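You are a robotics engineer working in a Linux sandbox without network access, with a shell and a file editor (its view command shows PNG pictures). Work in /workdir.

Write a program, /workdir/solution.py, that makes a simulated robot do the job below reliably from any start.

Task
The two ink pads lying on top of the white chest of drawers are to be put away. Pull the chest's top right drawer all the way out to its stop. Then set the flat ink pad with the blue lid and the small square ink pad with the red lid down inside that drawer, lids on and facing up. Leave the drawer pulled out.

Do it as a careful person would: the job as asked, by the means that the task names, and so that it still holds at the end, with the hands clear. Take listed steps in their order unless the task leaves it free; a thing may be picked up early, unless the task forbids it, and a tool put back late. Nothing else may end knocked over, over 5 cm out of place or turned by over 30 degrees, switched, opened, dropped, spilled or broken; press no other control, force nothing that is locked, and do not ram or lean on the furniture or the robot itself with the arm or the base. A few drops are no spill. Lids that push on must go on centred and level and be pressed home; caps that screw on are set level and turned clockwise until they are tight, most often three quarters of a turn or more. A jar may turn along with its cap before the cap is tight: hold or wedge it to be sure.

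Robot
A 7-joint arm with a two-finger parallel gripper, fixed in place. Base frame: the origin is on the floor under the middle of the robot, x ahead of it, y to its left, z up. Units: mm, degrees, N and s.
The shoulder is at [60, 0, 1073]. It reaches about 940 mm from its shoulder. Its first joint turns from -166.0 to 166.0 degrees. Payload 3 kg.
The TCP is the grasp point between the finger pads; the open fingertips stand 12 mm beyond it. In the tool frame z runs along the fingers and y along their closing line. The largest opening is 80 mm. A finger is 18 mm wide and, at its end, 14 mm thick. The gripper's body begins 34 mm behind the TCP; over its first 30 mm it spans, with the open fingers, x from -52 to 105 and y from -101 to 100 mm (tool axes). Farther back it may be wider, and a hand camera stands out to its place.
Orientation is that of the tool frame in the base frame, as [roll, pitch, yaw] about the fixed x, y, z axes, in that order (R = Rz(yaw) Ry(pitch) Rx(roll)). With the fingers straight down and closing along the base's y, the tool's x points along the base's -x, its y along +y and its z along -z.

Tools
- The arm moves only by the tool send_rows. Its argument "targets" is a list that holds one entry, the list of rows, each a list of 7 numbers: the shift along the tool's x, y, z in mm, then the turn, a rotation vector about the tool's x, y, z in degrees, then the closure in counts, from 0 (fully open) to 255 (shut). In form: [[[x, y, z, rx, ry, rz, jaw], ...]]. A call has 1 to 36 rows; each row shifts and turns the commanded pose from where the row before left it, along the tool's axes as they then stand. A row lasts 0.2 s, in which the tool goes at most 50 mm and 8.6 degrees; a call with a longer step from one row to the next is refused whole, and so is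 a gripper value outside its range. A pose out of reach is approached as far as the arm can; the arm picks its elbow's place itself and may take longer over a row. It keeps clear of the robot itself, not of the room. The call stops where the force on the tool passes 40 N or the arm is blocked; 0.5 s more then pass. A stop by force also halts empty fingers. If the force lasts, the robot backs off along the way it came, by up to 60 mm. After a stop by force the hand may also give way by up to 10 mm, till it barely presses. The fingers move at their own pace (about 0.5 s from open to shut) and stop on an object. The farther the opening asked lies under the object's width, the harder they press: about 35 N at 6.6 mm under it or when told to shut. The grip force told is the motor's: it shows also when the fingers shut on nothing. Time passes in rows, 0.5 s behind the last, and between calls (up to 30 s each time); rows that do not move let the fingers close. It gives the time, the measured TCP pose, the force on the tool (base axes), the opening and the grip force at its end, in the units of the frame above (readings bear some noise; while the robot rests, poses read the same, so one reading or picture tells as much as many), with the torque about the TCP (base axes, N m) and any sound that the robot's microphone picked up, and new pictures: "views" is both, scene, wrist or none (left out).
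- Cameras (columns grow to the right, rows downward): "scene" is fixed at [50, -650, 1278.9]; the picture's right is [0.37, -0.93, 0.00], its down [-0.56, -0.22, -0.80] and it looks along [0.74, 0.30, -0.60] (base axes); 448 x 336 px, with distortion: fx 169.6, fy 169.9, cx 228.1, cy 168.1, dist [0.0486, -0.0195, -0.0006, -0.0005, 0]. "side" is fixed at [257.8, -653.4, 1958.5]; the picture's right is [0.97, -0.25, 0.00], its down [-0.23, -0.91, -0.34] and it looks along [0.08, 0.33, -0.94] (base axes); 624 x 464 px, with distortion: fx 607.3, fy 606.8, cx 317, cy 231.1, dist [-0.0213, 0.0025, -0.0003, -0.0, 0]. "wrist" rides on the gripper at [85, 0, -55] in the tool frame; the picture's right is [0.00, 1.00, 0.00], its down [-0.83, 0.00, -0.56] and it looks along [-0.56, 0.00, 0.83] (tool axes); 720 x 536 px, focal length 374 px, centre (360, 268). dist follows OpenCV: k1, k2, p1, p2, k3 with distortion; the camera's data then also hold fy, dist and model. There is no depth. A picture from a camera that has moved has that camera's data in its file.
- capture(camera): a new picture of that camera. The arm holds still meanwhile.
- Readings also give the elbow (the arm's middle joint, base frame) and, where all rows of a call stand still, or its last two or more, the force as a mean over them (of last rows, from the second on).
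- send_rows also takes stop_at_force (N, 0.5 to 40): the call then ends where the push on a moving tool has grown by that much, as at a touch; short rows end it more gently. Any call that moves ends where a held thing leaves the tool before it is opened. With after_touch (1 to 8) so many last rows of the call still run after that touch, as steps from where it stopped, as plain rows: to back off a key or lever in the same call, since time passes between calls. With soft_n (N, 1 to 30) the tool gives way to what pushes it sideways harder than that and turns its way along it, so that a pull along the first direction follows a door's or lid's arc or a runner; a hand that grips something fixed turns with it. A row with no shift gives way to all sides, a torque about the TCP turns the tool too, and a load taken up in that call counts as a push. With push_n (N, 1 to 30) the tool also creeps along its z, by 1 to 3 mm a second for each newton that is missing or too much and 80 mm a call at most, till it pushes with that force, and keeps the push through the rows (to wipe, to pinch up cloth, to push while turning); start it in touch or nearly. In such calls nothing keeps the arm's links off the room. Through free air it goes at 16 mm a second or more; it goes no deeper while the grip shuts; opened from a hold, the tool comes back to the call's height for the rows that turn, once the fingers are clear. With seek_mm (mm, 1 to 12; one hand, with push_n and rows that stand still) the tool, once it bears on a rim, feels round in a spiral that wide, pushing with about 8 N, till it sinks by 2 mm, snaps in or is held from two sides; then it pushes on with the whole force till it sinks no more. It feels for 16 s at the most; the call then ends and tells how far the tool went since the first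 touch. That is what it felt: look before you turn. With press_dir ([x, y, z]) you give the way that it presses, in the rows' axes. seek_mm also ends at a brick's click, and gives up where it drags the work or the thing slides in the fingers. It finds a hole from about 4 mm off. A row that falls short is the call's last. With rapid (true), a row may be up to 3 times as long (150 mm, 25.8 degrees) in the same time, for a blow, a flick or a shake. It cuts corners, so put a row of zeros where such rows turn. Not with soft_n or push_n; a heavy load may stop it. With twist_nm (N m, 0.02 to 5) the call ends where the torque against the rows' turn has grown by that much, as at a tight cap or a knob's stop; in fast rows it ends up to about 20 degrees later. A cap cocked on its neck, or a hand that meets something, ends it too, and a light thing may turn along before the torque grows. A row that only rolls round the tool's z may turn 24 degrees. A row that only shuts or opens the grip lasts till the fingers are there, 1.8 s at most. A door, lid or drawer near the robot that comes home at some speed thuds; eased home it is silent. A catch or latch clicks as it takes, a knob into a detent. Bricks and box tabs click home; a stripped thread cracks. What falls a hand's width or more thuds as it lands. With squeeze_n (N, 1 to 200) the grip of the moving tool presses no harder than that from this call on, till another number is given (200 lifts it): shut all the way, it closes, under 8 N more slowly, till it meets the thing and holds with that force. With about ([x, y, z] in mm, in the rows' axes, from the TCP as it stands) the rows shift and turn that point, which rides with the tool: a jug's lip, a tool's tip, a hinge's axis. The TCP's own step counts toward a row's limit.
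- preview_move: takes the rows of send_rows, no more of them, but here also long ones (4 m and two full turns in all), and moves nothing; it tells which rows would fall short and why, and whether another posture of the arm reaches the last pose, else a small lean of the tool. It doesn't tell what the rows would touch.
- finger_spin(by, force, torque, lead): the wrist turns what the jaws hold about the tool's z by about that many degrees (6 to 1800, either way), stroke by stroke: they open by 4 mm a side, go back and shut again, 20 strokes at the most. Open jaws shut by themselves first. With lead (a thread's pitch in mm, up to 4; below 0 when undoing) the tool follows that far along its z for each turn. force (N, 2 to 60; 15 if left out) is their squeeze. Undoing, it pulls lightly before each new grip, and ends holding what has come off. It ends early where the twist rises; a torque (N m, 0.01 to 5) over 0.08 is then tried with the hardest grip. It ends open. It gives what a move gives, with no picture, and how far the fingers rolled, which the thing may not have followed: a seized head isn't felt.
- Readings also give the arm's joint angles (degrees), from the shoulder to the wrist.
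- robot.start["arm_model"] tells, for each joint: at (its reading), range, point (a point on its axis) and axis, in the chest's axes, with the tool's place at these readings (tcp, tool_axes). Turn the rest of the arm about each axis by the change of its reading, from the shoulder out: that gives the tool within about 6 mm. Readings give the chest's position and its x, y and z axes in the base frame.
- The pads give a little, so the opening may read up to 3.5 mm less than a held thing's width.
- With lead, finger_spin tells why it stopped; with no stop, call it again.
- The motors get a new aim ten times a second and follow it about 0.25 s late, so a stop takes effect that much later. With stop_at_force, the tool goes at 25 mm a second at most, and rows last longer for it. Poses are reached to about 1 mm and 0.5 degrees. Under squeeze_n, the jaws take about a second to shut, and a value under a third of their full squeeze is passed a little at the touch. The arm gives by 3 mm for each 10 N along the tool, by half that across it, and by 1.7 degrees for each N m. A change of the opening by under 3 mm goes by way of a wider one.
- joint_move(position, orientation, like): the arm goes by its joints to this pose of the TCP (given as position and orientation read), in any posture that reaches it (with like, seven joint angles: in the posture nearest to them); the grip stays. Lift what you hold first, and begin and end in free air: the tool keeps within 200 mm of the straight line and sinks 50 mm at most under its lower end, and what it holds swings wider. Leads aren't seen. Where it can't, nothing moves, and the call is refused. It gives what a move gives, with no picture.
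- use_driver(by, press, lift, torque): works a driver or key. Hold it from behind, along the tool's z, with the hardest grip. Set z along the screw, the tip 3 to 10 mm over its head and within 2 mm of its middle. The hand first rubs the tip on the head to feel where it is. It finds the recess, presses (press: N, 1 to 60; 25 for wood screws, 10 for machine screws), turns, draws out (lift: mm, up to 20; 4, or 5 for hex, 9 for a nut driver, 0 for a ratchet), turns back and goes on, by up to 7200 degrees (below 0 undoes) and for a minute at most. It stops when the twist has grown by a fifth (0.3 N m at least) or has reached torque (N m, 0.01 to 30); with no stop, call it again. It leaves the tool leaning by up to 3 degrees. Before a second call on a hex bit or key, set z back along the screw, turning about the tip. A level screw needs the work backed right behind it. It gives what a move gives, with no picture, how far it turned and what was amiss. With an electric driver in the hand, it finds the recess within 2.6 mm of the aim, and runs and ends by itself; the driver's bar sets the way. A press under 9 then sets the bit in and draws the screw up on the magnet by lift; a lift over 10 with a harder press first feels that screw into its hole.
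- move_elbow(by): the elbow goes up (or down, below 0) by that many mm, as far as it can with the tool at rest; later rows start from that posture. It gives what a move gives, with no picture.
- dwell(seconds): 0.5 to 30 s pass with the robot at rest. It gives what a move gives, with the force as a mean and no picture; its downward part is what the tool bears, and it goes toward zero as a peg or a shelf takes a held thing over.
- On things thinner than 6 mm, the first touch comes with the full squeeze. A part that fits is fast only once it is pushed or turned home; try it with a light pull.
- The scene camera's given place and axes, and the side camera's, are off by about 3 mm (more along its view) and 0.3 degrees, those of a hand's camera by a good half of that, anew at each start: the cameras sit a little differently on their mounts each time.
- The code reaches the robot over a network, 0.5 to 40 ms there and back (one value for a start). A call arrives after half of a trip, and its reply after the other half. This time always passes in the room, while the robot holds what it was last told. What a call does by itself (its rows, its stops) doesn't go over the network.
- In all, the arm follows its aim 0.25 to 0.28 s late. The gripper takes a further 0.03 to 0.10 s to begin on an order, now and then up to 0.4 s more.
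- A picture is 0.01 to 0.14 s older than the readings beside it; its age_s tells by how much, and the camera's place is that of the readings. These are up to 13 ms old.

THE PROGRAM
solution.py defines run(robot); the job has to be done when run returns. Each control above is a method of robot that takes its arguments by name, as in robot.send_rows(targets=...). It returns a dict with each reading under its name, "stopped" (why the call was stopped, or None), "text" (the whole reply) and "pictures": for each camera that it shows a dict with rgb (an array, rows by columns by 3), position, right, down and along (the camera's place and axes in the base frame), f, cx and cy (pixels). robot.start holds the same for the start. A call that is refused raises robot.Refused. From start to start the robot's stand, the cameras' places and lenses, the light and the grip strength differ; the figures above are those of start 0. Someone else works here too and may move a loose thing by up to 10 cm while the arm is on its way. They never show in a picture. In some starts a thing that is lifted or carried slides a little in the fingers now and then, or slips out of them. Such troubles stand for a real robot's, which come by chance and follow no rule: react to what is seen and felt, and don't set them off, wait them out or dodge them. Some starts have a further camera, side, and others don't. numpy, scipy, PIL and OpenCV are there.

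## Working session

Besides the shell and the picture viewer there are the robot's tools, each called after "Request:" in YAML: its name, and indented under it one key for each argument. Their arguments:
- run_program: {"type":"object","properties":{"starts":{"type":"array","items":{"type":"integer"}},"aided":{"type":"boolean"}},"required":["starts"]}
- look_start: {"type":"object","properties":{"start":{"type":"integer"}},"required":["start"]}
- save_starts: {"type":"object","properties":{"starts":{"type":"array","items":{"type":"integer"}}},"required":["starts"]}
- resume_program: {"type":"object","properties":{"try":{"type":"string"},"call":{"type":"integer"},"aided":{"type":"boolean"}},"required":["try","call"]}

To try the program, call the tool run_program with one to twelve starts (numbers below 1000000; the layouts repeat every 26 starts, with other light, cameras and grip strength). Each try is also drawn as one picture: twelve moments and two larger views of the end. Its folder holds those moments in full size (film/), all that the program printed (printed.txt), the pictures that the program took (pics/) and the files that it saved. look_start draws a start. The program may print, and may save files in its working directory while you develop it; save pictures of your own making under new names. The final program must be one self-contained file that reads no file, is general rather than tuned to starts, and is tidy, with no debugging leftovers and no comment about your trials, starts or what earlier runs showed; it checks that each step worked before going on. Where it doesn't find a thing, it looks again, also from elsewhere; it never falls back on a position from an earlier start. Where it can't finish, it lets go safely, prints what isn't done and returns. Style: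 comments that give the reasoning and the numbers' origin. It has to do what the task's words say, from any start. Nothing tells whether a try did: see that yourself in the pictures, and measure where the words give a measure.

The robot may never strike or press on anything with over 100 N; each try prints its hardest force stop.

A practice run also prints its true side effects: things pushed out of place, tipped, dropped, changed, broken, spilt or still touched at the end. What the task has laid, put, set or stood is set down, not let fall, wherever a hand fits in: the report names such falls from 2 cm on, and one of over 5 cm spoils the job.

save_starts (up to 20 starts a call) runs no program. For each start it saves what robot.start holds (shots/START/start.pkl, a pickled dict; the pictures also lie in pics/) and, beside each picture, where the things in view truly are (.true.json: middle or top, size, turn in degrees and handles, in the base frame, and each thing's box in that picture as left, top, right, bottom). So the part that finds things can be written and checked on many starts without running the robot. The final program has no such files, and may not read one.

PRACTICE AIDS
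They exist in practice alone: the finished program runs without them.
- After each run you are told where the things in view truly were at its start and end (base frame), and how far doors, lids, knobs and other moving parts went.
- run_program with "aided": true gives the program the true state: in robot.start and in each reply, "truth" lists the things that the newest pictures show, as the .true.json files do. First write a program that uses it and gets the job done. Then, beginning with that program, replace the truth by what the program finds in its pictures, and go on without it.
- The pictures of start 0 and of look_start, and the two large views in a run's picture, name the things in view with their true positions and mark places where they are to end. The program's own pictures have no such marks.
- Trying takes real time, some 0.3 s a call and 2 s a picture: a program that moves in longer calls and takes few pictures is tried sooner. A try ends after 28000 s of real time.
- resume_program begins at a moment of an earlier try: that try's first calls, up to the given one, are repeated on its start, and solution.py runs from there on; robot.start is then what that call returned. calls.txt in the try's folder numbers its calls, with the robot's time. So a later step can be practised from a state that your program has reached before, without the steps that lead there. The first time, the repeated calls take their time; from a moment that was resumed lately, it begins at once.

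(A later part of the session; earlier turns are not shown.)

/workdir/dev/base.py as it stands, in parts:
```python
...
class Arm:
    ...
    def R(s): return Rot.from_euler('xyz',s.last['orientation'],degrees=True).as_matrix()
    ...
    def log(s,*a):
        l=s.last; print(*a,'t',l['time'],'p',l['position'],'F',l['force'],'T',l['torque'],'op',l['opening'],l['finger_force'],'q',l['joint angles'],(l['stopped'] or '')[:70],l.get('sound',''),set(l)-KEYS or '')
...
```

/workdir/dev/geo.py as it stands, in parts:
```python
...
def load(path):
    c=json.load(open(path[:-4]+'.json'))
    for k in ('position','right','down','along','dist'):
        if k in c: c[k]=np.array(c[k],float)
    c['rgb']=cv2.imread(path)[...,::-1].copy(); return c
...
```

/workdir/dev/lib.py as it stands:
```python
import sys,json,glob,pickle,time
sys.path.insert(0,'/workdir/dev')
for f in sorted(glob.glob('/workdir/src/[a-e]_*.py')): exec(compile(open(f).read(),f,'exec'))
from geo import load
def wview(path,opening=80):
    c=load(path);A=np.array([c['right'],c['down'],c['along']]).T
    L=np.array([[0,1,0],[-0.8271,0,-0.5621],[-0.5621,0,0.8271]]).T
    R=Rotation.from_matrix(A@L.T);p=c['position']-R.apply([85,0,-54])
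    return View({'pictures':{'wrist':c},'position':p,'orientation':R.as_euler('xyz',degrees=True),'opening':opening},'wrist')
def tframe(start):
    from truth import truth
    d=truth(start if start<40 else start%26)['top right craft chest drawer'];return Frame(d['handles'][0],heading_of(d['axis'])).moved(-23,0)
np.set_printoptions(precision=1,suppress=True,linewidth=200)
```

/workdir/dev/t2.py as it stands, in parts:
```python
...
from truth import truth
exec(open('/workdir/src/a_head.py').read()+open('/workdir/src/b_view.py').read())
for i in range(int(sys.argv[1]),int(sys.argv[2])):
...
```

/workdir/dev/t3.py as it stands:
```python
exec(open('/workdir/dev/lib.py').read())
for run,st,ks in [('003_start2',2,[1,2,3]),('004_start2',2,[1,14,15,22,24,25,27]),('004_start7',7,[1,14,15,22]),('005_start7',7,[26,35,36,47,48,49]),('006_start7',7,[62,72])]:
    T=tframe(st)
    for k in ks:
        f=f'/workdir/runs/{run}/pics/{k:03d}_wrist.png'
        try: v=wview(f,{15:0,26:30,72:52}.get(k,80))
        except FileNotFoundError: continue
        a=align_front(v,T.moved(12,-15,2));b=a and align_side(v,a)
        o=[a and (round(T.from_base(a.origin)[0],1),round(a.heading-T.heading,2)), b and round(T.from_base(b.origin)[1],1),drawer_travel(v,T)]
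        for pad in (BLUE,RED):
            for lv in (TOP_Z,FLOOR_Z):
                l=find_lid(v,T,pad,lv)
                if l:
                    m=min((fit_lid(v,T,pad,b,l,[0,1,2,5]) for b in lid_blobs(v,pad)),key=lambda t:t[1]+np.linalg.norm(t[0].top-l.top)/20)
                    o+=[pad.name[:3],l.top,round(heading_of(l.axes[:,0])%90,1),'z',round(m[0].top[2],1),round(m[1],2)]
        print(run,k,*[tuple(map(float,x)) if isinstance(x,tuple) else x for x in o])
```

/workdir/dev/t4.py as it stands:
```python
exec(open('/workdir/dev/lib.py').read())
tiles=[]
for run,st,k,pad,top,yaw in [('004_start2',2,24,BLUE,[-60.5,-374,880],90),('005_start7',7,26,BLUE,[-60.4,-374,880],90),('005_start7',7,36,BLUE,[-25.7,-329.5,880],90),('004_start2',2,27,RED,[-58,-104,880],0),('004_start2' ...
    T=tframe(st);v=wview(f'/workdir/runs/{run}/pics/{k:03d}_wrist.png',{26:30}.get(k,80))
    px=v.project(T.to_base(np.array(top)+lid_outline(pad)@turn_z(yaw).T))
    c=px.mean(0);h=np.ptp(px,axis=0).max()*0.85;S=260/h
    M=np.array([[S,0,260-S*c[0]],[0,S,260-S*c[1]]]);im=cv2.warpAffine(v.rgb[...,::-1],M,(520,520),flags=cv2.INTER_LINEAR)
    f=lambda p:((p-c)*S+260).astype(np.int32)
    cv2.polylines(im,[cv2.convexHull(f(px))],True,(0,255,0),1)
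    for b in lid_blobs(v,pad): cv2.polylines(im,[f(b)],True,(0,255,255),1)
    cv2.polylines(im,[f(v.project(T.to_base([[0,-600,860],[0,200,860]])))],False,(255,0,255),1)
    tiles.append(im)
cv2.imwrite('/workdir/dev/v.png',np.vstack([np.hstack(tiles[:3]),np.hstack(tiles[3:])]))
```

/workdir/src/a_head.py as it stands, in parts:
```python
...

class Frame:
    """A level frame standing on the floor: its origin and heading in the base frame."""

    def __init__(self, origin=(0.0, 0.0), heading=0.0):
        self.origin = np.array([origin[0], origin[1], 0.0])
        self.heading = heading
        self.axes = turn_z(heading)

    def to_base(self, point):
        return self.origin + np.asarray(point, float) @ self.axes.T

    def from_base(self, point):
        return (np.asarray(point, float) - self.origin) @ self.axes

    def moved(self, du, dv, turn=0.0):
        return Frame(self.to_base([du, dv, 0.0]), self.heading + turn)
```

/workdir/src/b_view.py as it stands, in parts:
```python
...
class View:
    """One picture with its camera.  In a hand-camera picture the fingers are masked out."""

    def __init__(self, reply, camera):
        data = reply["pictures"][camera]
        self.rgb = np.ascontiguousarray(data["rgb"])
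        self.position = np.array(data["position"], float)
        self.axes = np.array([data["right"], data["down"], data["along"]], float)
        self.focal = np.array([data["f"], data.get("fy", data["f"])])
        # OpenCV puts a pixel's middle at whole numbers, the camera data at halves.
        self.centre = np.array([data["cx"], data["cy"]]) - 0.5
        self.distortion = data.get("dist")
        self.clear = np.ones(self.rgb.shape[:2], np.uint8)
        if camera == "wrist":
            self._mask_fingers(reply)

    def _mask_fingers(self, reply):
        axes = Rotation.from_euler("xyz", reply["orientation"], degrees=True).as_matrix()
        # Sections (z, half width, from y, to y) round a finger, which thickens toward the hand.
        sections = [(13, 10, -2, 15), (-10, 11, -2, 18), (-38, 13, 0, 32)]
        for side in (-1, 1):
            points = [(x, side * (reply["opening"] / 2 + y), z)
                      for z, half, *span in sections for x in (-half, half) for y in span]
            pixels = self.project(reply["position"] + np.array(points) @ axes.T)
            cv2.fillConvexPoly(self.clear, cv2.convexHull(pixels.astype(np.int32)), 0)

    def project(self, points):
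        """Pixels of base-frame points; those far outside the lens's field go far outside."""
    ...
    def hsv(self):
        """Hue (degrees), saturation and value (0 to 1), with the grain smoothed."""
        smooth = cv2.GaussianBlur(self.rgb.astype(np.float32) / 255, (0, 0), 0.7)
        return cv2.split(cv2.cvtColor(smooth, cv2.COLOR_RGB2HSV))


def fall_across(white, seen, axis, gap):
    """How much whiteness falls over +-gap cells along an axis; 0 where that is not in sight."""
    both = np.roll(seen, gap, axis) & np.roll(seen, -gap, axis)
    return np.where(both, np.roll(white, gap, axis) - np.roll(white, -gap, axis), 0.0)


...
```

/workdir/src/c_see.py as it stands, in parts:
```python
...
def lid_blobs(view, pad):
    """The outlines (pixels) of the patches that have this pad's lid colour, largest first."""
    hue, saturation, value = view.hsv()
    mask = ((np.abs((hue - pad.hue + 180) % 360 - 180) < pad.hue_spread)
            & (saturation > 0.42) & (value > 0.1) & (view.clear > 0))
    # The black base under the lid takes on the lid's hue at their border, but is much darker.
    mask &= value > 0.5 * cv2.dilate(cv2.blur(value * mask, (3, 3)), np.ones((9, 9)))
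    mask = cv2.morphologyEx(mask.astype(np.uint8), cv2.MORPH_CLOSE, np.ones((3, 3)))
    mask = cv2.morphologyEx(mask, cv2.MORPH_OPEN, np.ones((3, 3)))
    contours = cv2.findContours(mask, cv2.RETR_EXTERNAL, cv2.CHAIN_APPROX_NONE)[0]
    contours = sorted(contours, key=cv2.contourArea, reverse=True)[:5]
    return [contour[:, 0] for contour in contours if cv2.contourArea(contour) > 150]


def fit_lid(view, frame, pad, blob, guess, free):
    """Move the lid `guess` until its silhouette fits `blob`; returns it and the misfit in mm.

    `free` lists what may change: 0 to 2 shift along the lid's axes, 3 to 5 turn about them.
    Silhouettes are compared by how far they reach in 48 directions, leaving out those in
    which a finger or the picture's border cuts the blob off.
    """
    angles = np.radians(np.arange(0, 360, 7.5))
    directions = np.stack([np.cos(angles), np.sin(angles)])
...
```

View /workdir/dev/v.png

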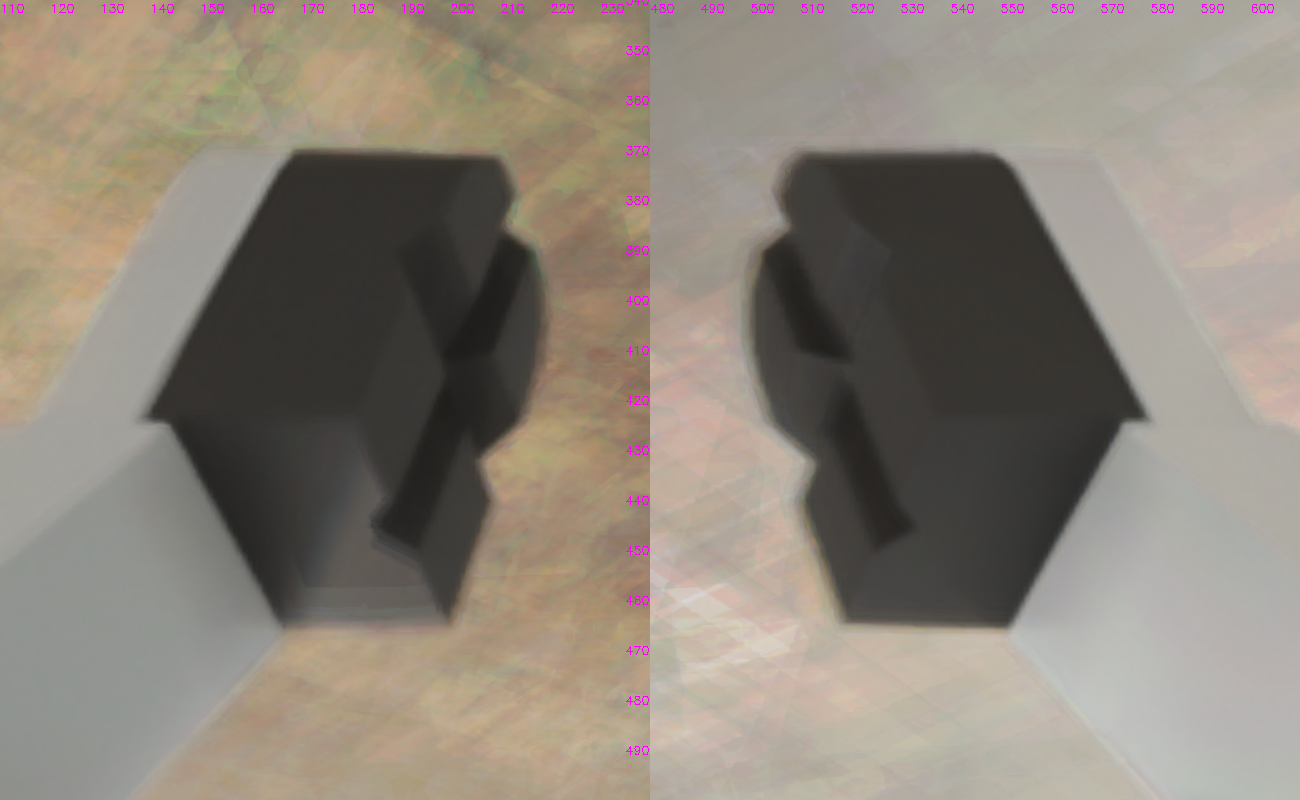

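```bash
cd /workdir; python3 - <<'E'
s=open('src/b_view.py').read()
s=s.replace('''    def __init__(self, reply, camera):
''','''    def __init__(self, reply, camera, mount=None):
''')
s=s.replace('''        if camera == "wrist":
            self._mask_fingers(reply)

    def _mask_fingers(self, reply):
        axes = Rotation.from_euler("xyz", reply["orientation"], degrees=True).as_matrix()
''','''        if camera == "wrist":
            if mount is not None:
                self.position = reply["position"] + tool_axes(reply) @ mount
            self._mask_fingers(reply)

    def _mask_fingers(self, reply):
        axes = tool_axes(reply)
''')
s=s.replace("sections = [(13, 10, -2, 15), (-10, 11, -2, 18), (-38, 13, 0, 32)]","sections = [(13, 10, -0.5, 15), (-10, 11, -0.5, 17), (-38, 13, 2, 32)]")
s=s.replace('''def fall_across''','''def measure_mount(reply):
    """Where the hand camera really sits in the tool frame, from the open fingertips, or None.

    The given place is off by some millimetres, mostly along the view.  The black tips are a
    known distance apart, so their distance in the picture gives the depth.
    """
    view = View(reply, "wrist")
    # Outline of the right tip in pixels from its middle, which is 4.5 mm outside the opening.
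    outline = np.array([(-28, -51), (12, -51), (41, 2), (36, 3), (14, 44), (-19, 44), (-28, 18),
                        (-26, 10), (-35, 1), (-38, -15), (-35, -31), (-30, -36), (-32, -44)])
    half_gap, middle_z = reply["opening"] / 2 + 4.5, 1.0
    shade = np.log(np.clip(view.rgb.max(axis=2), 30, 130).astype(np.float32))
    found = []
    for side in (-1, 1):
        inside = np.zeros((121, 121), np.uint8)
        cv2.fillPoly(inside, [(outline * (side, 1) + 60).astype(np.int32)], 1)
        inner, outer = (op(inside, np.ones((11, 11))) != inside for op in (cv2.erode, cv2.dilate))
        template = (outer / outer.sum() - inner / inner.sum()).astype(np.float32)
        expected = reply["position"] + tool_axes(reply) @ (0, side * half_gap, middle_z)
        left, top = np.round(view.project(expected)).astype(int) - 85
        match = cv2.matchTemplate(shade[top:top + 171, left:left + 171], template, cv2.TM_CCORR)
        _, contrast, _, (x, y) = cv2.minMaxLoc(cv2.GaussianBlur(match, (0, 0), 1.5))
        if contrast < 0.3:
            return None
        found.append((left + x + 60, top + y + 60))
    left, right = (np.array(found) - view.centre) / view.focal
    if abs(left[1] - right[1]) > 0.015:
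        return None
    to_middle = np.append((left + right) / 2, 1.0) * 2 * half_gap / (right[0] - left[0])
    return (0, 0, middle_z) - to_middle @ view.axes @ tool_axes(reply)


def fall_across''')
open('src/b_view.py','w').write(s)
s=open('src/a_head.py').read()
s=s.replace('''class Frame:''','''def tool_axes(reply):
    return Rotation.from_euler("xyz", reply["orientation"], degrees=True).as_matrix()


class Frame:''')
open('src/a_head.py','w').write(s)
s=open('src/c_see.py').read()
i=s.index('    hue, saturation, value = view.hsv()');j=s.index('def fit_lid')
s=s[:i]+'''    hue, saturation, value = view.hsv()
    chroma = saturation * value
    like = (np.abs((hue - pad.hue + 180) % 360 - 180) < pad.hue_spread) & (view.clear > 0)
    strong = (like & (saturation > 0.45) & (chroma > 0.1)).astype(np.uint8)
    # The lid's shaded sides have about half the chroma of its upper face and belong to it.
    nearby = cv2.dilate(cv2.blur(chroma * strong, (3, 3)), np.ones((31, 31)))
    mask = like & (saturation > 0.25) & (nearby > 0.1) & (chroma > 0.3 * nearby)
    mask = cv2.morphologyEx(mask.astype(np.uint8), cv2.MORPH_OPEN, np.ones((3, 3)))
    contours = cv2.findContours(mask, cv2.RETR_EXTERNAL, cv2.CHAIN_APPROX_NONE)[0]
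    contours = sorted(contours, key=cv2.contourArea, reverse=True)[:5]
    return [contour[:, 0] for contour in contours if cv2.contourArea(contour) > 150]


'''+s[j:]
open('src/c_see.py','w').write(s)
s=open('dev/lib.py').read()
s=s.replace("def wview(path,opening=80):","def wreply(path,opening=80):").replace("[85,0,-54]","[85,0,-53.8]")
s=s.replace("    return View({'pictures':{'wrist':c},'position':p,'orientation':R.as_euler('xyz',degrees=True),'opening':opening},'wrist')",
"""    return {'pictures':{'wrist':c},'position':p,'orientation':R.as_euler('xyz',degrees=True),'opening':opening}
def smount(st): return measure_mount(pickle.load(open(f'/workdir/shots/{st}/start.pkl','rb')))
def wview(path,opening=80,mount=None):
    if mount is None: mount=smount(int(path.split('_start')[1].split('/')[0]))
    return View(wreply(path,opening),'wrist',mount)""")
open('dev/lib.py','w').write(s)
E
cat > dev/t6.py <<'E'
exec(open('/workdir/dev/lib.py').read())
M=[smount(i) for i in range(40)];print([i for i,m in enumerate(M) if m is None]);M=np.array([m for m in M if m is not None]);print(M.mean(0),M.std(0),M.min(0),M.max(0))
for f in sorted(glob.glob('/workdir/runs/003_start2/pics/*wrist.png')): print(measure_mount(wreply(f)),end=' ')
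E
python3 dev/t6.py; echo; python3 dev/t3.py; python3 dev/t4.py
```

```text
[]
[ 83.9   0.  -54.3] [1.6 1.  2. ] [ 81.   -1.9 -59.2] [ 86.9   2.7 -51. ]
[ 84.5  -0.4 -57.2] [ 84.4  -0.3 -56.9] [ 84.5  -0.4 -57.2] [ 84.6  -0.4 -57.1] [ 84.3  -0.3 -57. ] [ 84.5  -0.3 -56.8] [ 84.6  -0.6 -57.1] [ 84.6  -0.6 -57.1] 
003_start2 1 (-1.5, -0.26) 2.4 None blu [ -61.7 -375.1  880. ] 89.7 z 873.2 0.57 red [ -58.3 -104.6  880. ] 1.0 z 876.3 0.36
003_start2 2 (-1.8, -0.26) 3.1 None blu [ -62.8 -375.1  880. ] 89.9 z 874.9 0.56 red [ -58.  -104.3  880. ] 0.1 z 879.1 0.49
003_start2 3 (-2.1, -0.28) 4.8 None blu [ -61.6 -378.   880. ] 2.2 z 877.2 0.77 red [ -58.8 -104.2  880. ] 89.5 z 879.2 0.37
004_start2 1 (-1.6, -0.21) 2.7 None blu [ -61.8 -374.9  880. ] 89.9 z 873.2 0.55 red [ -58.3 -104.5  880. ] 0.9 z 877.7 0.38
004_start2 14 (-0.9, -0.49) None 139.0 red [ -58.4 -103.2  880. ] 89.7 z 878.7 0.27
004_start2 15 None None 138.25
004_start2 22 (-0.6, -0.47) None 342.5 red [ -58.7 -102.5  880. ] 89.3 z 880.2 0.34
004_start2 24 (-2.3, -0.13) None None blu [ -61.3 -373.6  880. ] 89.8 z 879.4 0.4
004_start2 25 None None None blu [ -61.3 -373.5  880. ] 0.0 z 878.9 0.53
004_start2 27 None None None red [ -58.3 -103.   880. ] 89.8 z 881.4 0.26
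004_start7 1 (-2.5, 0.04) 4.8 None blu [ -61.3 -375.2  880. ] 89.5 z 871.2 0.51 red [ -58.9 -104.6  880. ] 0.6 z 878.9 0.32
004_start7 14 (-1.3, 0.02) None 142.5 red [ -58.2 -104.   880. ] 89.6 z 877.9 0.27
004_start7 15 None None 142.0 red [ -58.1 -104.2  880. ] 2.2 z 878.7 0.27
004_start7 22 (-1.5, 0.07) None 342.0 red [ -58.8 -104.2  880. ] 88.8 z 883.1 0.36
005_start7 26 None None None blu [ -61.6 -374.4  880. ] 89.9 z 879.3 0.43
005_start7 35 None None None blu [ -25.6 -330.3  880. ] 0.6 z 878.6 0.4
005_start7 36 None None None blu [ -25.8 -330.1  880. ] 0.6 z 878.9 0.52
005_start7 47 None None None blu [231.7 -15.6 719. ] 89.8 z 718.0 0.97
005_start7 48 None None None blu [231.2 -15.7 719. ] 89.9 z 718.1 0.66
005_start7 49 None None 338.25 blu [230.9 -15.7 719. ] 0.0 z 718.7 0.37
006_start7 62 (-5.6, 0.18) None None red [ -57.9 -104.   880. ] 0.1 z 880.8 0.23
006_start7 72 None None 336.5 red [224.   14.9 719. ] 0.2 z 725.6 0.24
```

```bash
cd /workdir && ls -la . src dev && cat src/a_head.py src/b_view.py
```

```text
.:
total 40
drwxr-xr-x  8 agent agent 4096 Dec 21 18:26 .
drwxr-xr-x 22 root  root  4096 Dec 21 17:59 ..
drwxr-xr-x  2 agent agent 4096 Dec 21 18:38 dev
drwxr-xr-x  2 agent agent 4096 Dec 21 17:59 pics
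drwxr-xr-x  7 agent agent 4096 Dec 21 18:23 runs
drwxr-xr-x 42 agent agent 4096 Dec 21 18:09 shots
-rw-r--r--  1 agent agent 4195 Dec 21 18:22 solution.py
drwxr-xr-x  2 agent agent 4096 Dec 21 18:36 src
drwxr-xr-x  3 agent agent 4096 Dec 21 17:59 start0

dev:
total 29892
drwxr-xr-x 2 agent agent    4096 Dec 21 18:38 .
drwxr-xr-x 8 agent agent    4096 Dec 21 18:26 ..
-rw-r--r-- 1 agent agent    2972 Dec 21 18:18 base.py
-rw-r--r-- 1 agent agent    1287 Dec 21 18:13 geo.py
-rw-r--r-- 1 agent agent    3035 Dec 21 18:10 kin.py
-rw-r--r-- 1 agent agent    1042 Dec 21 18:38 lib.py
-rw-r--r-- 1 agent agent 2866578 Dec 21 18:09 m_scene_0.png
-rw-r--r-- 1 agent agent 2910683 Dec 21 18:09 m_scene_18.png
-rw-r--r-- 1 agent agent 2873025 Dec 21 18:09 m_scene_9.png
-rw-r--r-- 1 agent agent 3418925 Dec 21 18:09 m_side_0.png
-rw-r--r-- 1 agent agent 3402115 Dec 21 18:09 m_side_18.png
-rw-r--r-- 1 agent agent 3376795 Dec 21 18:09 m_side_9.png
-rw-r--r-- 1 agent agent 3413074 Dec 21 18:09 m_wrist_0.png
-rw-r--r-- 1 agent agent 3313151 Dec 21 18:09 m_wrist_18.png
-rw-r--r-- 1 agent agent 3456271 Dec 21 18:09 m_wrist_9.png
-rw-r--r-- 1 agent agent     713 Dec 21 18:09 mont.py
-rw-r--r-- 1 agent agent     649 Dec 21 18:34 o1.txt
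-rw-r--r-- 1 agent agent     649 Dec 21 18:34 o2.txt
-rw-r--r-- 1 agent agent     345 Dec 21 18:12 show.py
-rw-r--r-- 1 agent agent     612 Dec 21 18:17 t1.py
-rw-r--r-- 1 agent agent     698 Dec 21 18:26 t2.py
-rw-r--r-- 1 agent agent    1086 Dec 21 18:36 t3.py
-rw-r--r-- 1 agent agent    1077 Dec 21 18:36 t4.py
-rw-r--r-- 1 agent agent    1445 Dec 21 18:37 t5.py
-rw-r--r-- 1 agent agent     322 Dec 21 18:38 t6.py
-rw-r--r-- 1 agent agent     980 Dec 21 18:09 truth.py
-rw-r--r-- 1 agent agent 1494103 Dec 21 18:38 v.png

src:
total 28
drwxr-xr-x 2 agent agent 4096 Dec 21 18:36 .
drwxr-xr-x 8 agent agent 4096 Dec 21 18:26 ..
-rw-r--r-- 1 agent agent 3246 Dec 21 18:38 a_head.py
-rw-r--r-- 1 agent agent 7570 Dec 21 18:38 b_view.py
-rw-r--r-- 1 agent agent 6951 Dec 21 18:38 c_see.py
"""Put the two ink pads from the top of the chest of drawers into its top right drawer.

1. Find the chest by the outline of its white top and set up a frame on it.
2. Pull the drawer a third of the way by its handle.  A hand on the handle would run into the
   robot's own base further on, so the fingers then draw the front panel to the stop from above.
3. For each pad: look, slide it nearer if the upright hand cannot reach it, pick it up, set it
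   down by touch on free drawer floor, and press its lid home.
4. Look again at the drawer and both pads, and mend what is not right.

Units are mm, degrees and N.  Places are given in the chest's frame (u, v, z): u points out of
the chest's front, v to the right of someone facing it, z up from the floor.  u = 0 is the front
edge of the top and v = 0 the middle of the right-hand drawers.
"""
from collections import namedtuple

import cv2
import numpy as np
from scipy.optimize import least_squares
from scipy.spatial.transform import Rotation

UP = np.array([0.0, 0.0, 1.0])

# The furniture, measured in hand-camera pictures taken from several known poses.
TOP_Z = 860.0                        # height of the chest's top
TOP_LEFT, TOP_RIGHT = -562.0, 188.0  # v of the top's side edges
TOP_DEPTH = 430.0
HANDLE = np.array([23.0, 0.0, 751.0])  # middle of the shut drawer's bar
BAR_THICKNESS = 12.0
PANEL_Z = 837.0                      # upper edge of the drawer's front panel
PANEL_INNER, PANEL_OUTER = -34.0, -15.0  # u of its two faces with the drawer shut
PANEL_HALF_WIDTH = 186.0
FRONT_WALL = -47.0                   # u of the box's inner front wall with the drawer shut
BOX_HALF_WIDTH = 138.0               # inside
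RIM_Z, FLOOR_Z = 800.0, 699.0

# The hand, from the robot's description (tool axes, from the TCP).
FINGER_TIP, FINGER_HALF_WIDTH, FINGER_THICKNESS = 12.0, 9.0, 14.0
MAX_OPENING = 80.0
HAND_HALF_SPAN, HAND_BACK, HAND_CAMERA = 101.0, 52.0, 105.0
SHOULDER = np.array([60.0, 0.0, 1073.0])

# The pads, measured like the furniture.  Hue limits are degrees on the colour circle.
Pad = namedtuple("Pad", "name length width hue hue_spread")
BLUE = Pad("blue ink pad", 94.0, 68.0, 215.0, 20.0)
RED = Pad("red ink pad", 38.0, 38.0, 357.0, 13.0)
PAD_HEIGHT, LID_HEIGHT, CORNER_RADIUS = 20.0, 12.0, 6.0


class Failure(Exception):
    """A step that could not be done or made good."""


def turn_z(degrees):
    return Rotation.from_euler("z", degrees, degrees=True).as_matrix()


def heading_of(vector):
    return float(np.degrees(np.arctan2(vector[1], vector[0])))


def tool_axes(reply):
    return Rotation.from_euler("xyz", reply["orientation"], degrees=True).as_matrix()


class Frame:
    """A level frame standing on the floor: its origin and heading in the base frame."""

    def __init__(self, origin=(0.0, 0.0), heading=0.0):
        self.origin = np.array([origin[0], origin[1], 0.0])
        self.heading = heading
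        self.axes = turn_z(heading)

    def to_base(self, point):
        return self.origin + np.asarray(point, float) @ self.axes.T

    def from_base(self, point):
        return (np.asarray(point, float) - self.origin) @ self.axes

    def moved(self, du, dv, turn=0.0):
        return Frame(self.to_base([du, dv, 0.0]), self.heading + turn)


# ---------------------------------------------------------------------------------- pictures

class View:
    """One picture with its camera.  In a hand-camera picture the fingers are masked out."""

    def __init__(self, reply, camera, mount=None):
        data = reply["pictures"][camera]
        self.rgb = np.ascontiguousarray(data["rgb"])
        self.position = np.array(data["position"], float)
        self.axes = np.array([data["right"], data["down"], data["along"]], float)
        self.focal = np.array([data["f"], data.get("fy", data["f"])])
        # OpenCV puts a pixel's middle at whole numbers, the camera data at halves.
        self.centre = np.array([data["cx"], data["cy"]]) - 0.5
        self.distortion = data.get("dist")
        self.clear = np.ones(self.rgb.shape[:2], np.uint8)
        if camera == "wrist":
            if mount is not None:
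                self.position = reply["position"] + tool_axes(reply) @ mount
            self._mask_fingers(reply)

    def _mask_fingers(self, reply):
        axes = tool_axes(reply)
        # Sections (z, half width, from y, to y) round a finger, which thickens toward the hand.
        sections = [(13, 10, -0.5, 15), (-10, 11, -0.5, 17), (-38, 13, 2, 32)]
        for side in (-1, 1):
            points = [(x, side * (reply["opening"] / 2 + y), z)
                      for z, half, *span in sections for x in (-half, half) for y in span]
            pixels = self.project(reply["position"] + np.array(points) @ axes.T)
            cv2.fillConvexPoly(self.clear, cv2.convexHull(pixels.astype(np.int32)), 0)

    def project(self, points):
        """Pixels of base-frame points; those far outside the lens's field go far outside."""
        local = (points - self.position) @ self.axes.T
        depth = np.maximum(local[..., 2], 1e-3)
        x, y = (np.clip(local[..., i] / depth, -2, 2) for i in (0, 1))
        if self.distortion is not None:
            k1, k2, p1, p2, k3 = self.distortion
            r2 = np.minimum(x * x + y * y, 3.0)
            gain = 1 + r2 * (k1 + r2 * (k2 + r2 * k3))
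            x, y = (x * gain + 2 * p1 * x * y + p2 * (r2 + 2 * x * x),
                    y * gain + 2 * p2 * x * y + p1 * (r2 + 2 * y * y))
        pixels = np.stack([x, y], -1) * self.focal + self.centre
        return np.where(local[..., 2:] > 1e-3, pixels, -1e3)

    def plan(self, image, frame, us, vs, z):
        """`image` redrawn on the level z (rows us, columns vs), and where that is in sight."""
        u, v = np.meshgrid(us, vs, indexing="ij")
        pixels = self.project(frame.to_base(np.stack([u, v, np.full(u.shape, z)], -1)))
        pixels = pixels.astype(np.float32)
        seen = cv2.remap(self.clear.astype(np.float32), pixels, None, cv2.INTER_LINEAR) > 0.99
        return cv2.remap(image.astype(np.float32), pixels, None, cv2.INTER_LINEAR), seen

    def whiteness(self):
        """The darkest colour channel, with the picture's white things at about 1."""
        darkest = self.rgb.min(axis=2).astype(np.float32)
        return darkest / max(np.percentile(darkest[self.clear > 0], 95), 1.0)

    def hsv(self):
        """Hue (degrees), saturation and value (0 to 1), with the grain smoothed."""
        smooth = cv2.GaussianBlur(self.rgb.astype(np.float32) / 255, (0, 0), 0.7)
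        return cv2.split(cv2.cvtColor(smooth, cv2.COLOR_RGB2HSV))


def measure_mount(reply):
    """Where the hand camera really sits in the tool frame, from the open fingertips, or None.

    The given place is off by some millimetres, mostly along the view.  The black tips are a
    known distance apart, so their distance in the picture gives the depth.
    """
    view = View(reply, "wrist")
    # Outline of the right tip in pixels from its middle, which is 4.5 mm outside the opening.
    outline = np.array([(-28, -51), (12, -51), (41, 2), (36, 3), (14, 44), (-19, 44), (-28, 18),
                        (-26, 10), (-35, 1), (-38, -15), (-35, -31), (-30, -36), (-32, -44)])
    half_gap, middle_z = reply["opening"] / 2 + 4.5, 1.0
    shade = np.log(np.clip(view.rgb.max(axis=2), 30, 130).astype(np.float32))
    found = []
    for side in (-1, 1):
        inside = np.zeros((121, 121), np.uint8)
        cv2.fillPoly(inside, [(outline * (side, 1) + 60).astype(np.int32)], 1)
        inner, outer = (op(inside, np.ones((11, 11))) != inside for op in (cv2.erode, cv2.dilate))
        template = (outer / outer.sum() - inner / inner.sum()).astype(np.float32)
        expected = reply["position"] + tool_axes(reply) @ (0, side * half_gap, middle_z)
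        left, top = np.round(view.project(expected)).astype(int) - 85
        match = cv2.matchTemplate(shade[top:top + 171, left:left + 171], template, cv2.TM_CCORR)
        _, contrast, _, (x, y) = cv2.minMaxLoc(cv2.GaussianBlur(match, (0, 0), 1.5))
        if contrast < 0.3:
            return None
        found.append((left + x + 60, top + y + 60))
    left, right = (np.array(found) - view.centre) / view.focal
    if abs(left[1] - right[1]) > 0.015:
        return None
    to_middle = np.append((left + right) / 2, 1.0) * 2 * half_gap / (right[0] - left[0])
    return (0, 0, middle_z) - to_middle @ view.axes @ tool_axes(reply)


def fall_across(white, seen, axis, gap):
    """How much whiteness falls over +-gap cells along an axis; 0 where that is not in sight."""
    both = np.roll(seen, gap, axis) & np.roll(seen, -gap, axis)
    return np.where(both, np.roll(white, gap, axis) - np.roll(white, -gap, axis), 0.0)


def search_chest(views):
    """The chest's frame to about 2 cm: where the outline of a white top fits all views best."""
    cell = 5.0
    room = np.arange(-1700, 1700, cell)
    plans = []
    for view in views:
        white, seen = view.plan(cv2.GaussianBlur(view.whiteness(), (0, 0), 1.0),
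                                Frame(), room, room, TOP_Z)
        plans.append(np.dstack([white, seen]).astype(np.float32))
    # The front faces the robot from within about an arm's length.
    us, vs = np.arange(-1400, -350, cell), np.arange(-900, 900, cell)
    grid = np.stack(np.meshgrid(us, vs, [0.0], indexing="ij"), -1)[:, :, 0]
    width, side = int((TOP_RIGHT - TOP_LEFT) / cell), int(0.7 * TOP_DEPTH / cell)
    summing = dict(normalize=False, borderType=cv2.BORDER_CONSTANT)
    best, best_score = None, -np.inf
    for heading in range(0, 360, 3):
        frame = Frame(heading=heading)
        cells = ((frame.to_base(grid)[..., 1::-1] - room[0]) / cell).astype(np.float32)
        front, across = np.zeros((2, len(us), len(vs)))
        for plan in plans:
            white, seen = cv2.split(cv2.remap(plan, cells, None, cv2.INTER_LINEAR))
            seen = seen > 0.99
            seen[[0, 1, -2, -1]] = seen[:, [0, 1, -2, -1]] = False
            # Edges count only beside something white, and all clear ones count alike.
            bright = cv2.dilate(np.clip((white - 0.65) * 4, 0, 1), np.ones((5, 5)))
            front += np.clip(fall_across(white, seen, 0, 2), -0.2, 0.2) * bright
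            across += np.clip(fall_across(white, seen, 1, 2), -0.2, 0.2) * bright
        # Each cell stands for the top's front right corner.
        sides = cv2.boxFilter(across, -1, (1, side), anchor=(0, side - 1), **summing)
        score = cv2.boxFilter(front, -1, (width, 1), anchor=(width - 1, 0), **summing) + sides
        score[:, width:] -= sides[:, :-width]
        row, column = np.unravel_index(score.argmax(), score.shape)
        if score[row, column] > best_score:
            best, best_score = frame.moved(us[row], vs[column] - TOP_RIGHT), score[row, column]
    return best
```

```bash
cd /workdir && cat src/c_see.py && cat dev/base.py dev/lib.py
```

```text
def trace_edge(view, frame, along):
    """The top's edge that runs near u = 0 of `frame`, as the line u = offset + slope * v.

    Returns (offset, slope), or None where less than a third of the stretch shows that line.
    """
    across = np.arange(-40, 40, 0.5)
    white, seen = view.plan(view.whiteness(), frame, across, along, TOP_Z)
    seen[:6] = seen[-6:] = False
    white = cv2.GaussianBlur(white, (1, 0), sigmaX=0, sigmaY=2)
    fall = fall_across(white, seen, 0, 5) * (np.roll(white, 8, 0) > 0.65)
    found = fall.max(axis=0) > 0.08
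    u, v = across[fall.argmax(axis=0)][found], along[found]
    if len(v) < len(along) / 3:
        return None
    # The median of the slopes between far-apart points is not swayed by things on the edge.
    half = len(v) // 2
    slope = np.median((u[-half:] - u[:half]) / (v[-half:] - v[:half]))
    on_line = np.abs(u - slope * v - np.median(u - slope * v)) < 2.0
    if on_line.sum() < len(along) / 3:
        return None
    slope, offset = np.polyfit(v[on_line], u[on_line], 1)
    return offset, slope


def align_front(view, frame):
    """`frame` moved onto the top's front edge as this view shows it, or None."""
    for _ in range(2):
        line = trace_edge(view, frame, np.arange(TOP_LEFT + 10, TOP_RIGHT - 10, 4.0))
        if line is None:
            return None
        frame = frame.moved(line[0], 0.0, -np.degrees(np.arctan(line[1])))
    return frame


def align_side(view, frame):
    """`frame` moved along the front until the top's right edge fits this view, or None."""
    along = np.arange(10, 200, 2.0)
    line = trace_edge(view, frame.moved(0.0, TOP_RIGHT, 90.0), along)
    if line is None or abs(line[1]) > 0.05:
        return None
    return frame.moved(0.0, line[0] + line[1] * along.mean())


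def drawer_travel(view, frame):
    """How far the drawer is out, from the white upper edge of its front panel; None if unseen."""
    us, vs = np.arange(-10, 450, 0.5), np.arange(15 - PANEL_HALF_WIDTH, PANEL_HALF_WIDTH - 15, 3.0)
    white, seen = view.plan(view.whiteness(), frame, us, vs, PANEL_Z)
    seen[:6] = seen[-6:] = False
    thickness = int(2 * (PANEL_OUTER - PANEL_INNER))
    whole = seen & np.roll(seen, thickness + 5, 0) & np.roll(seen, -5, 0)
    fall = fall_across(white, seen, 0, 5)
    rise = -np.roll(fall, thickness, 0)
    # The strip is brighter than what lies on either side of it, over most of its length.
    strip = np.clip(fall, -0.3, 0.3) + np.clip(rise, -0.3, 0.3) + 0.3 * fall
    strip[(rise < 0.02) | (fall < 0.05) | (np.roll(white, thickness // 2, 0) < 0.6)] = 0.0
    score = np.array([np.median(row[ok]) if ok.sum() > len(vs) / 3 else 0.0
                      for row, ok in zip(strip, whole)])
    if score.max() < 0.2:
        return None
    return float(us[score > 0.97 * score.max()].mean() - PANEL_OUTER)


# A lid's pose: the middle of its upper face and its axes (columns: length, width, normal).
Lid = namedtuple("Lid", "top axes")


def lid_outline(pad):
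    """Points round a lid with rounded corners and a bevel, from the middle of its upper face."""
    angles = np.radians(np.arange(0, 360, 15) + 7.5)
    ring = np.stack([np.cos(angles), np.sin(angles)], -1)
    corners = np.sign(ring) * (np.array([pad.length, pad.width]) / 2 - CORNER_RADIUS)
    levels = [(0.0, 2.5), (-0.7, 0.7), (-2.5, 0.0), (-LID_HEIGHT, 0.0)]
    return np.vstack([np.c_[corners + (CORNER_RADIUS - inset) * ring, np.full(len(ring), z)]
                      for z, inset in levels])


def lid_blobs(view, pad):
    """The outlines (pixels) of the patches that have this pad's lid colour, largest first."""
    hue, saturation, value = view.hsv()
    chroma = saturation * value
    like = (np.abs((hue - pad.hue + 180) % 360 - 180) < pad.hue_spread) & (view.clear > 0)
    strong = (like & (saturation > 0.45) & (chroma > 0.1)).astype(np.uint8)
    # The lid's shaded sides have about half the chroma of its upper face and belong to it.
    nearby = cv2.dilate(cv2.blur(chroma * strong, (3, 3)), np.ones((31, 31)))
    mask = like & (saturation > 0.25) & (nearby > 0.1) & (chroma > 0.3 * nearby)
    mask = cv2.morphologyEx(mask.astype(np.uint8), cv2.MORPH_OPEN, np.ones((3, 3)))
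    contours = cv2.findContours(mask, cv2.RETR_EXTERNAL, cv2.CHAIN_APPROX_NONE)[0]
    contours = sorted(contours, key=cv2.contourArea, reverse=True)[:5]
    return [contour[:, 0] for contour in contours if cv2.contourArea(contour) > 150]


def fit_lid(view, frame, pad, blob, guess, free):
    """Move the lid `guess` until its silhouette fits `blob`; returns it and the misfit in mm.

    `free` lists what may change: 0 to 2 shift along the lid's axes, 3 to 5 turn about them.
    Silhouettes are compared by how far they reach in 48 directions, leaving out those in
    which a finger or the picture's border cuts the blob off.
    """
    angles = np.radians(np.arange(0, 360, 7.5))
    directions = np.stack([np.cos(angles), np.sin(angles)])
    reach = blob @ directions
    uncut = cv2.erode(view.clear, np.ones((7, 7)), borderType=cv2.BORDER_CONSTANT, borderValue=0)
    ends = blob[reach.argmax(axis=0)]
    usable = uncut[ends[:, 1], ends[:, 0]] > 0
    if usable.sum() < 24:
        return guess, np.inf
    reach = reach.max(axis=0)[usable] + 0.3      # outline pixels lie just inside the border
    outline = lid_outline(pad)
    mm_per_pixel = (frame.to_base(guess.top) - view.position) @ view.axes[2] / view.focal[0]

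    def posed(values):
        change = np.zeros(6)
        change[free] = values
        turn = Rotation.from_rotvec(change[3:], degrees=True).as_matrix()
        return Lid(guess.top + guess.axes @ change[:3], guess.axes @ turn)

    def misfit(values):
        lid = posed(values)
        pixels = view.project(frame.to_base(lid.top + outline @ lid.axes.T))
        return ((pixels @ directions[:, usable]).max(axis=0) - reach) * mm_per_pixel

    result = least_squares(misfit, np.zeros(len(free)), loss="soft_l1", f_scale=0.7, max_nfev=40)
    return posed(result.x), float(np.mean(np.abs(result.fun)))


def find_lid(view, frame, pad, level):
    """The lid of this pad lying flat, lid up, on a surface near `level`; None if not seen."""
    best, best_misfit = None, 1.3
    z = level + PAD_HEIGHT
    for blob in lid_blobs(view, pad):
        rays = np.c_[(blob - view.centre) / view.focal, np.ones(len(blob))] @ view.axes
        if rays[:, 2].max() > -0.2:
            continue
        points = frame.from_base(view.position + rays * ((z - view.position[2]) / rays[:, 2:]))
        (u, v), (a, b), angle = cv2.minAreaRect(points[:, :2].astype(np.float32))
        if not 0.45 < a * b / (pad.length * pad.width) < 2.2:
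            continue
        for quarter in (0, 90):
            guess = Lid(np.array([u, v, z]), turn_z(angle + quarter))
            lid, misfit = fit_lid(view, frame, pad, blob, guess, [0, 1, 5])
            if misfit < best_misfit:
                best, best_misfit = lid, misfit
    return best


import numpy as np, cv2
from scipy.spatial.transform import Rotation as Rot
UP=np.array([0,0,1.])
def unit(v): v=np.asarray(v,float); return v/np.linalg.norm(v)
KEYS={'stopped','text','time','position','orientation','force','torque','opening','finger_force','joint angles','elbow','chest position','chest axes','pictures','truth',"joints allow a turn about the tool's z of"}
class Arm:
    def __init__(s,robot):
        s.robot=robot; s.last=robot.start; s.jaw=0; s.cp,s.cR=s.p,s.R
    @property
    def p(s): return np.array(s.last['position'],float)
    @property
    def R(s): return Rot.from_euler('xyz',s.last['orientation'],degrees=True).as_matrix()
    def rows(s,way,step=40,turn=8):
        p,R=s.cp,s.cR; out=[]
        for P,Q in way:
            Q=R if Q is None else Q
            rv=Rot.from_matrix(R.T@Q).as_rotvec(degrees=True)
            k=max(1,int(np.ceil(max(np.linalg.norm(P-p)/step,np.linalg.norm(rv)/turn))))
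            d=(P-p)/k; dR=Rot.from_rotvec(rv/k,degrees=True).as_matrix()
            for i in range(k):
                out.append([*map(float,R.T@d),*map(float,rv/k),s.jaw]); R=R@dR
            p=P
        s.end=p,R
        return out
    def go(s,way,step=40,turn=8,views=None,**kw):
        rows=s.rows(way,step,turn)
        for i in range(0,len(rows),36):
            k=dict(kw)
            if views and i+36>=len(rows): k['views']=views
            s.last=s.robot.send_rows(targets=[rows[i:i+36]],**k)
            if s.last['stopped']: break
        s.cp,s.cR=(s.p,s.R) if s.last['stopped'] or 'push_n' in kw or np.linalg.norm(s.p-s.end[0])>12 else s.end
        s.log('go',np.round(s.p-way[-1][0],1))
        return s.last
    def grip(s,jaw,n=1,**kw):
        s.jaw=jaw; s.last=s.robot.send_rows(targets=[[[0,0,0,0,0,0,jaw]]*n],**kw); s.log('grip'); return s.last
    def log(s,*a):
        l=s.last; print(*a,'t',l['time'],'p',l['position'],'F',l['force'],'T',l['torque'],'op',l['opening'],l['finger_force'],'q',l['joint angles'],(l['stopped'] or '')[:70],l.get('sound',''),set(l)-KEYS or '')
def down(x,tilt=0):
    """tool x along horizontal x; tilt>0 swings the fingers toward +x"""
    x=unit(x);z=-UP;y=np.cross(z,x);t=np.radians(tilt)
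    z2=np.cos(t)*z+np.sin(t)*x
    return np.c_[np.cross(y,z2),y,z2]
def sidegrip(n,r,al,ps):
    al,ps=np.radians([al,ps])
    y=(np.cos(al)*UP-np.sin(al)*n)*np.sign(ps);d=-np.cos(al)*n-np.sin(al)*UP
    z=np.cos(ps)*d-np.sin(ps)*r
    return np.c_[np.cross(y,z),y,z]
def truthframe(robot):
    T={t['name']:t for t in (robot.start['truth'] if isinstance(robot.start['truth'],list) else robot.start['truth']['things'])}
    d=T['top right craft chest drawer'];n=unit(d['axis']);h=np.array(d['handles'][0],float)-n*d['now']
    return h,n,np.cross(UP,n)

def tell(A,h,n,r,*names):
    for t in A.last['truth']:
        if any(k in t['name'] for k in names):
            c=np.array(t['centre'])-h; print('   ',t['name'],round(c@n,1),round(c@r,1),t['centre'][2],t.get('yaw'),t.get('tilt'))
import sys,json,glob,pickle,time
sys.path.insert(0,'/workdir/dev')
for f in sorted(glob.glob('/workdir/src/[a-e]_*.py')): exec(compile(open(f).read(),f,'exec'))
from geo import load
def wreply(path,opening=80):
    c=load(path);A=np.array([c['right'],c['down'],c['along']]).T
    L=np.array([[0,1,0],[-0.8271,0,-0.5621],[-0.5621,0,0.8271]]).T
    R=Rotation.from_matrix(A@L.T);p=c['position']-R.apply([85,0,-53.8])
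    return {'pictures':{'wrist':c},'position':p,'orientation':R.as_euler('xyz',degrees=True),'opening':opening}
def smount(st): return measure_mount(pickle.load(open(f'/workdir/shots/{st}/start.pkl','rb')))
def wview(path,opening=80,mount=None):
    if mount is None: mount=smount(int(path.split('_start')[1].split('/')[0]))
    return View(wreply(path,opening),'wrist',mount)
def tframe(start):
    from truth import truth
    d=truth(start if start<40 else start%26)['top right craft chest drawer'];return Frame(d['handles'][0],heading_of(d['axis'])).moved(-23,0)
np.set_printoptions(precision=1,suppress=True,linewidth=200)
```

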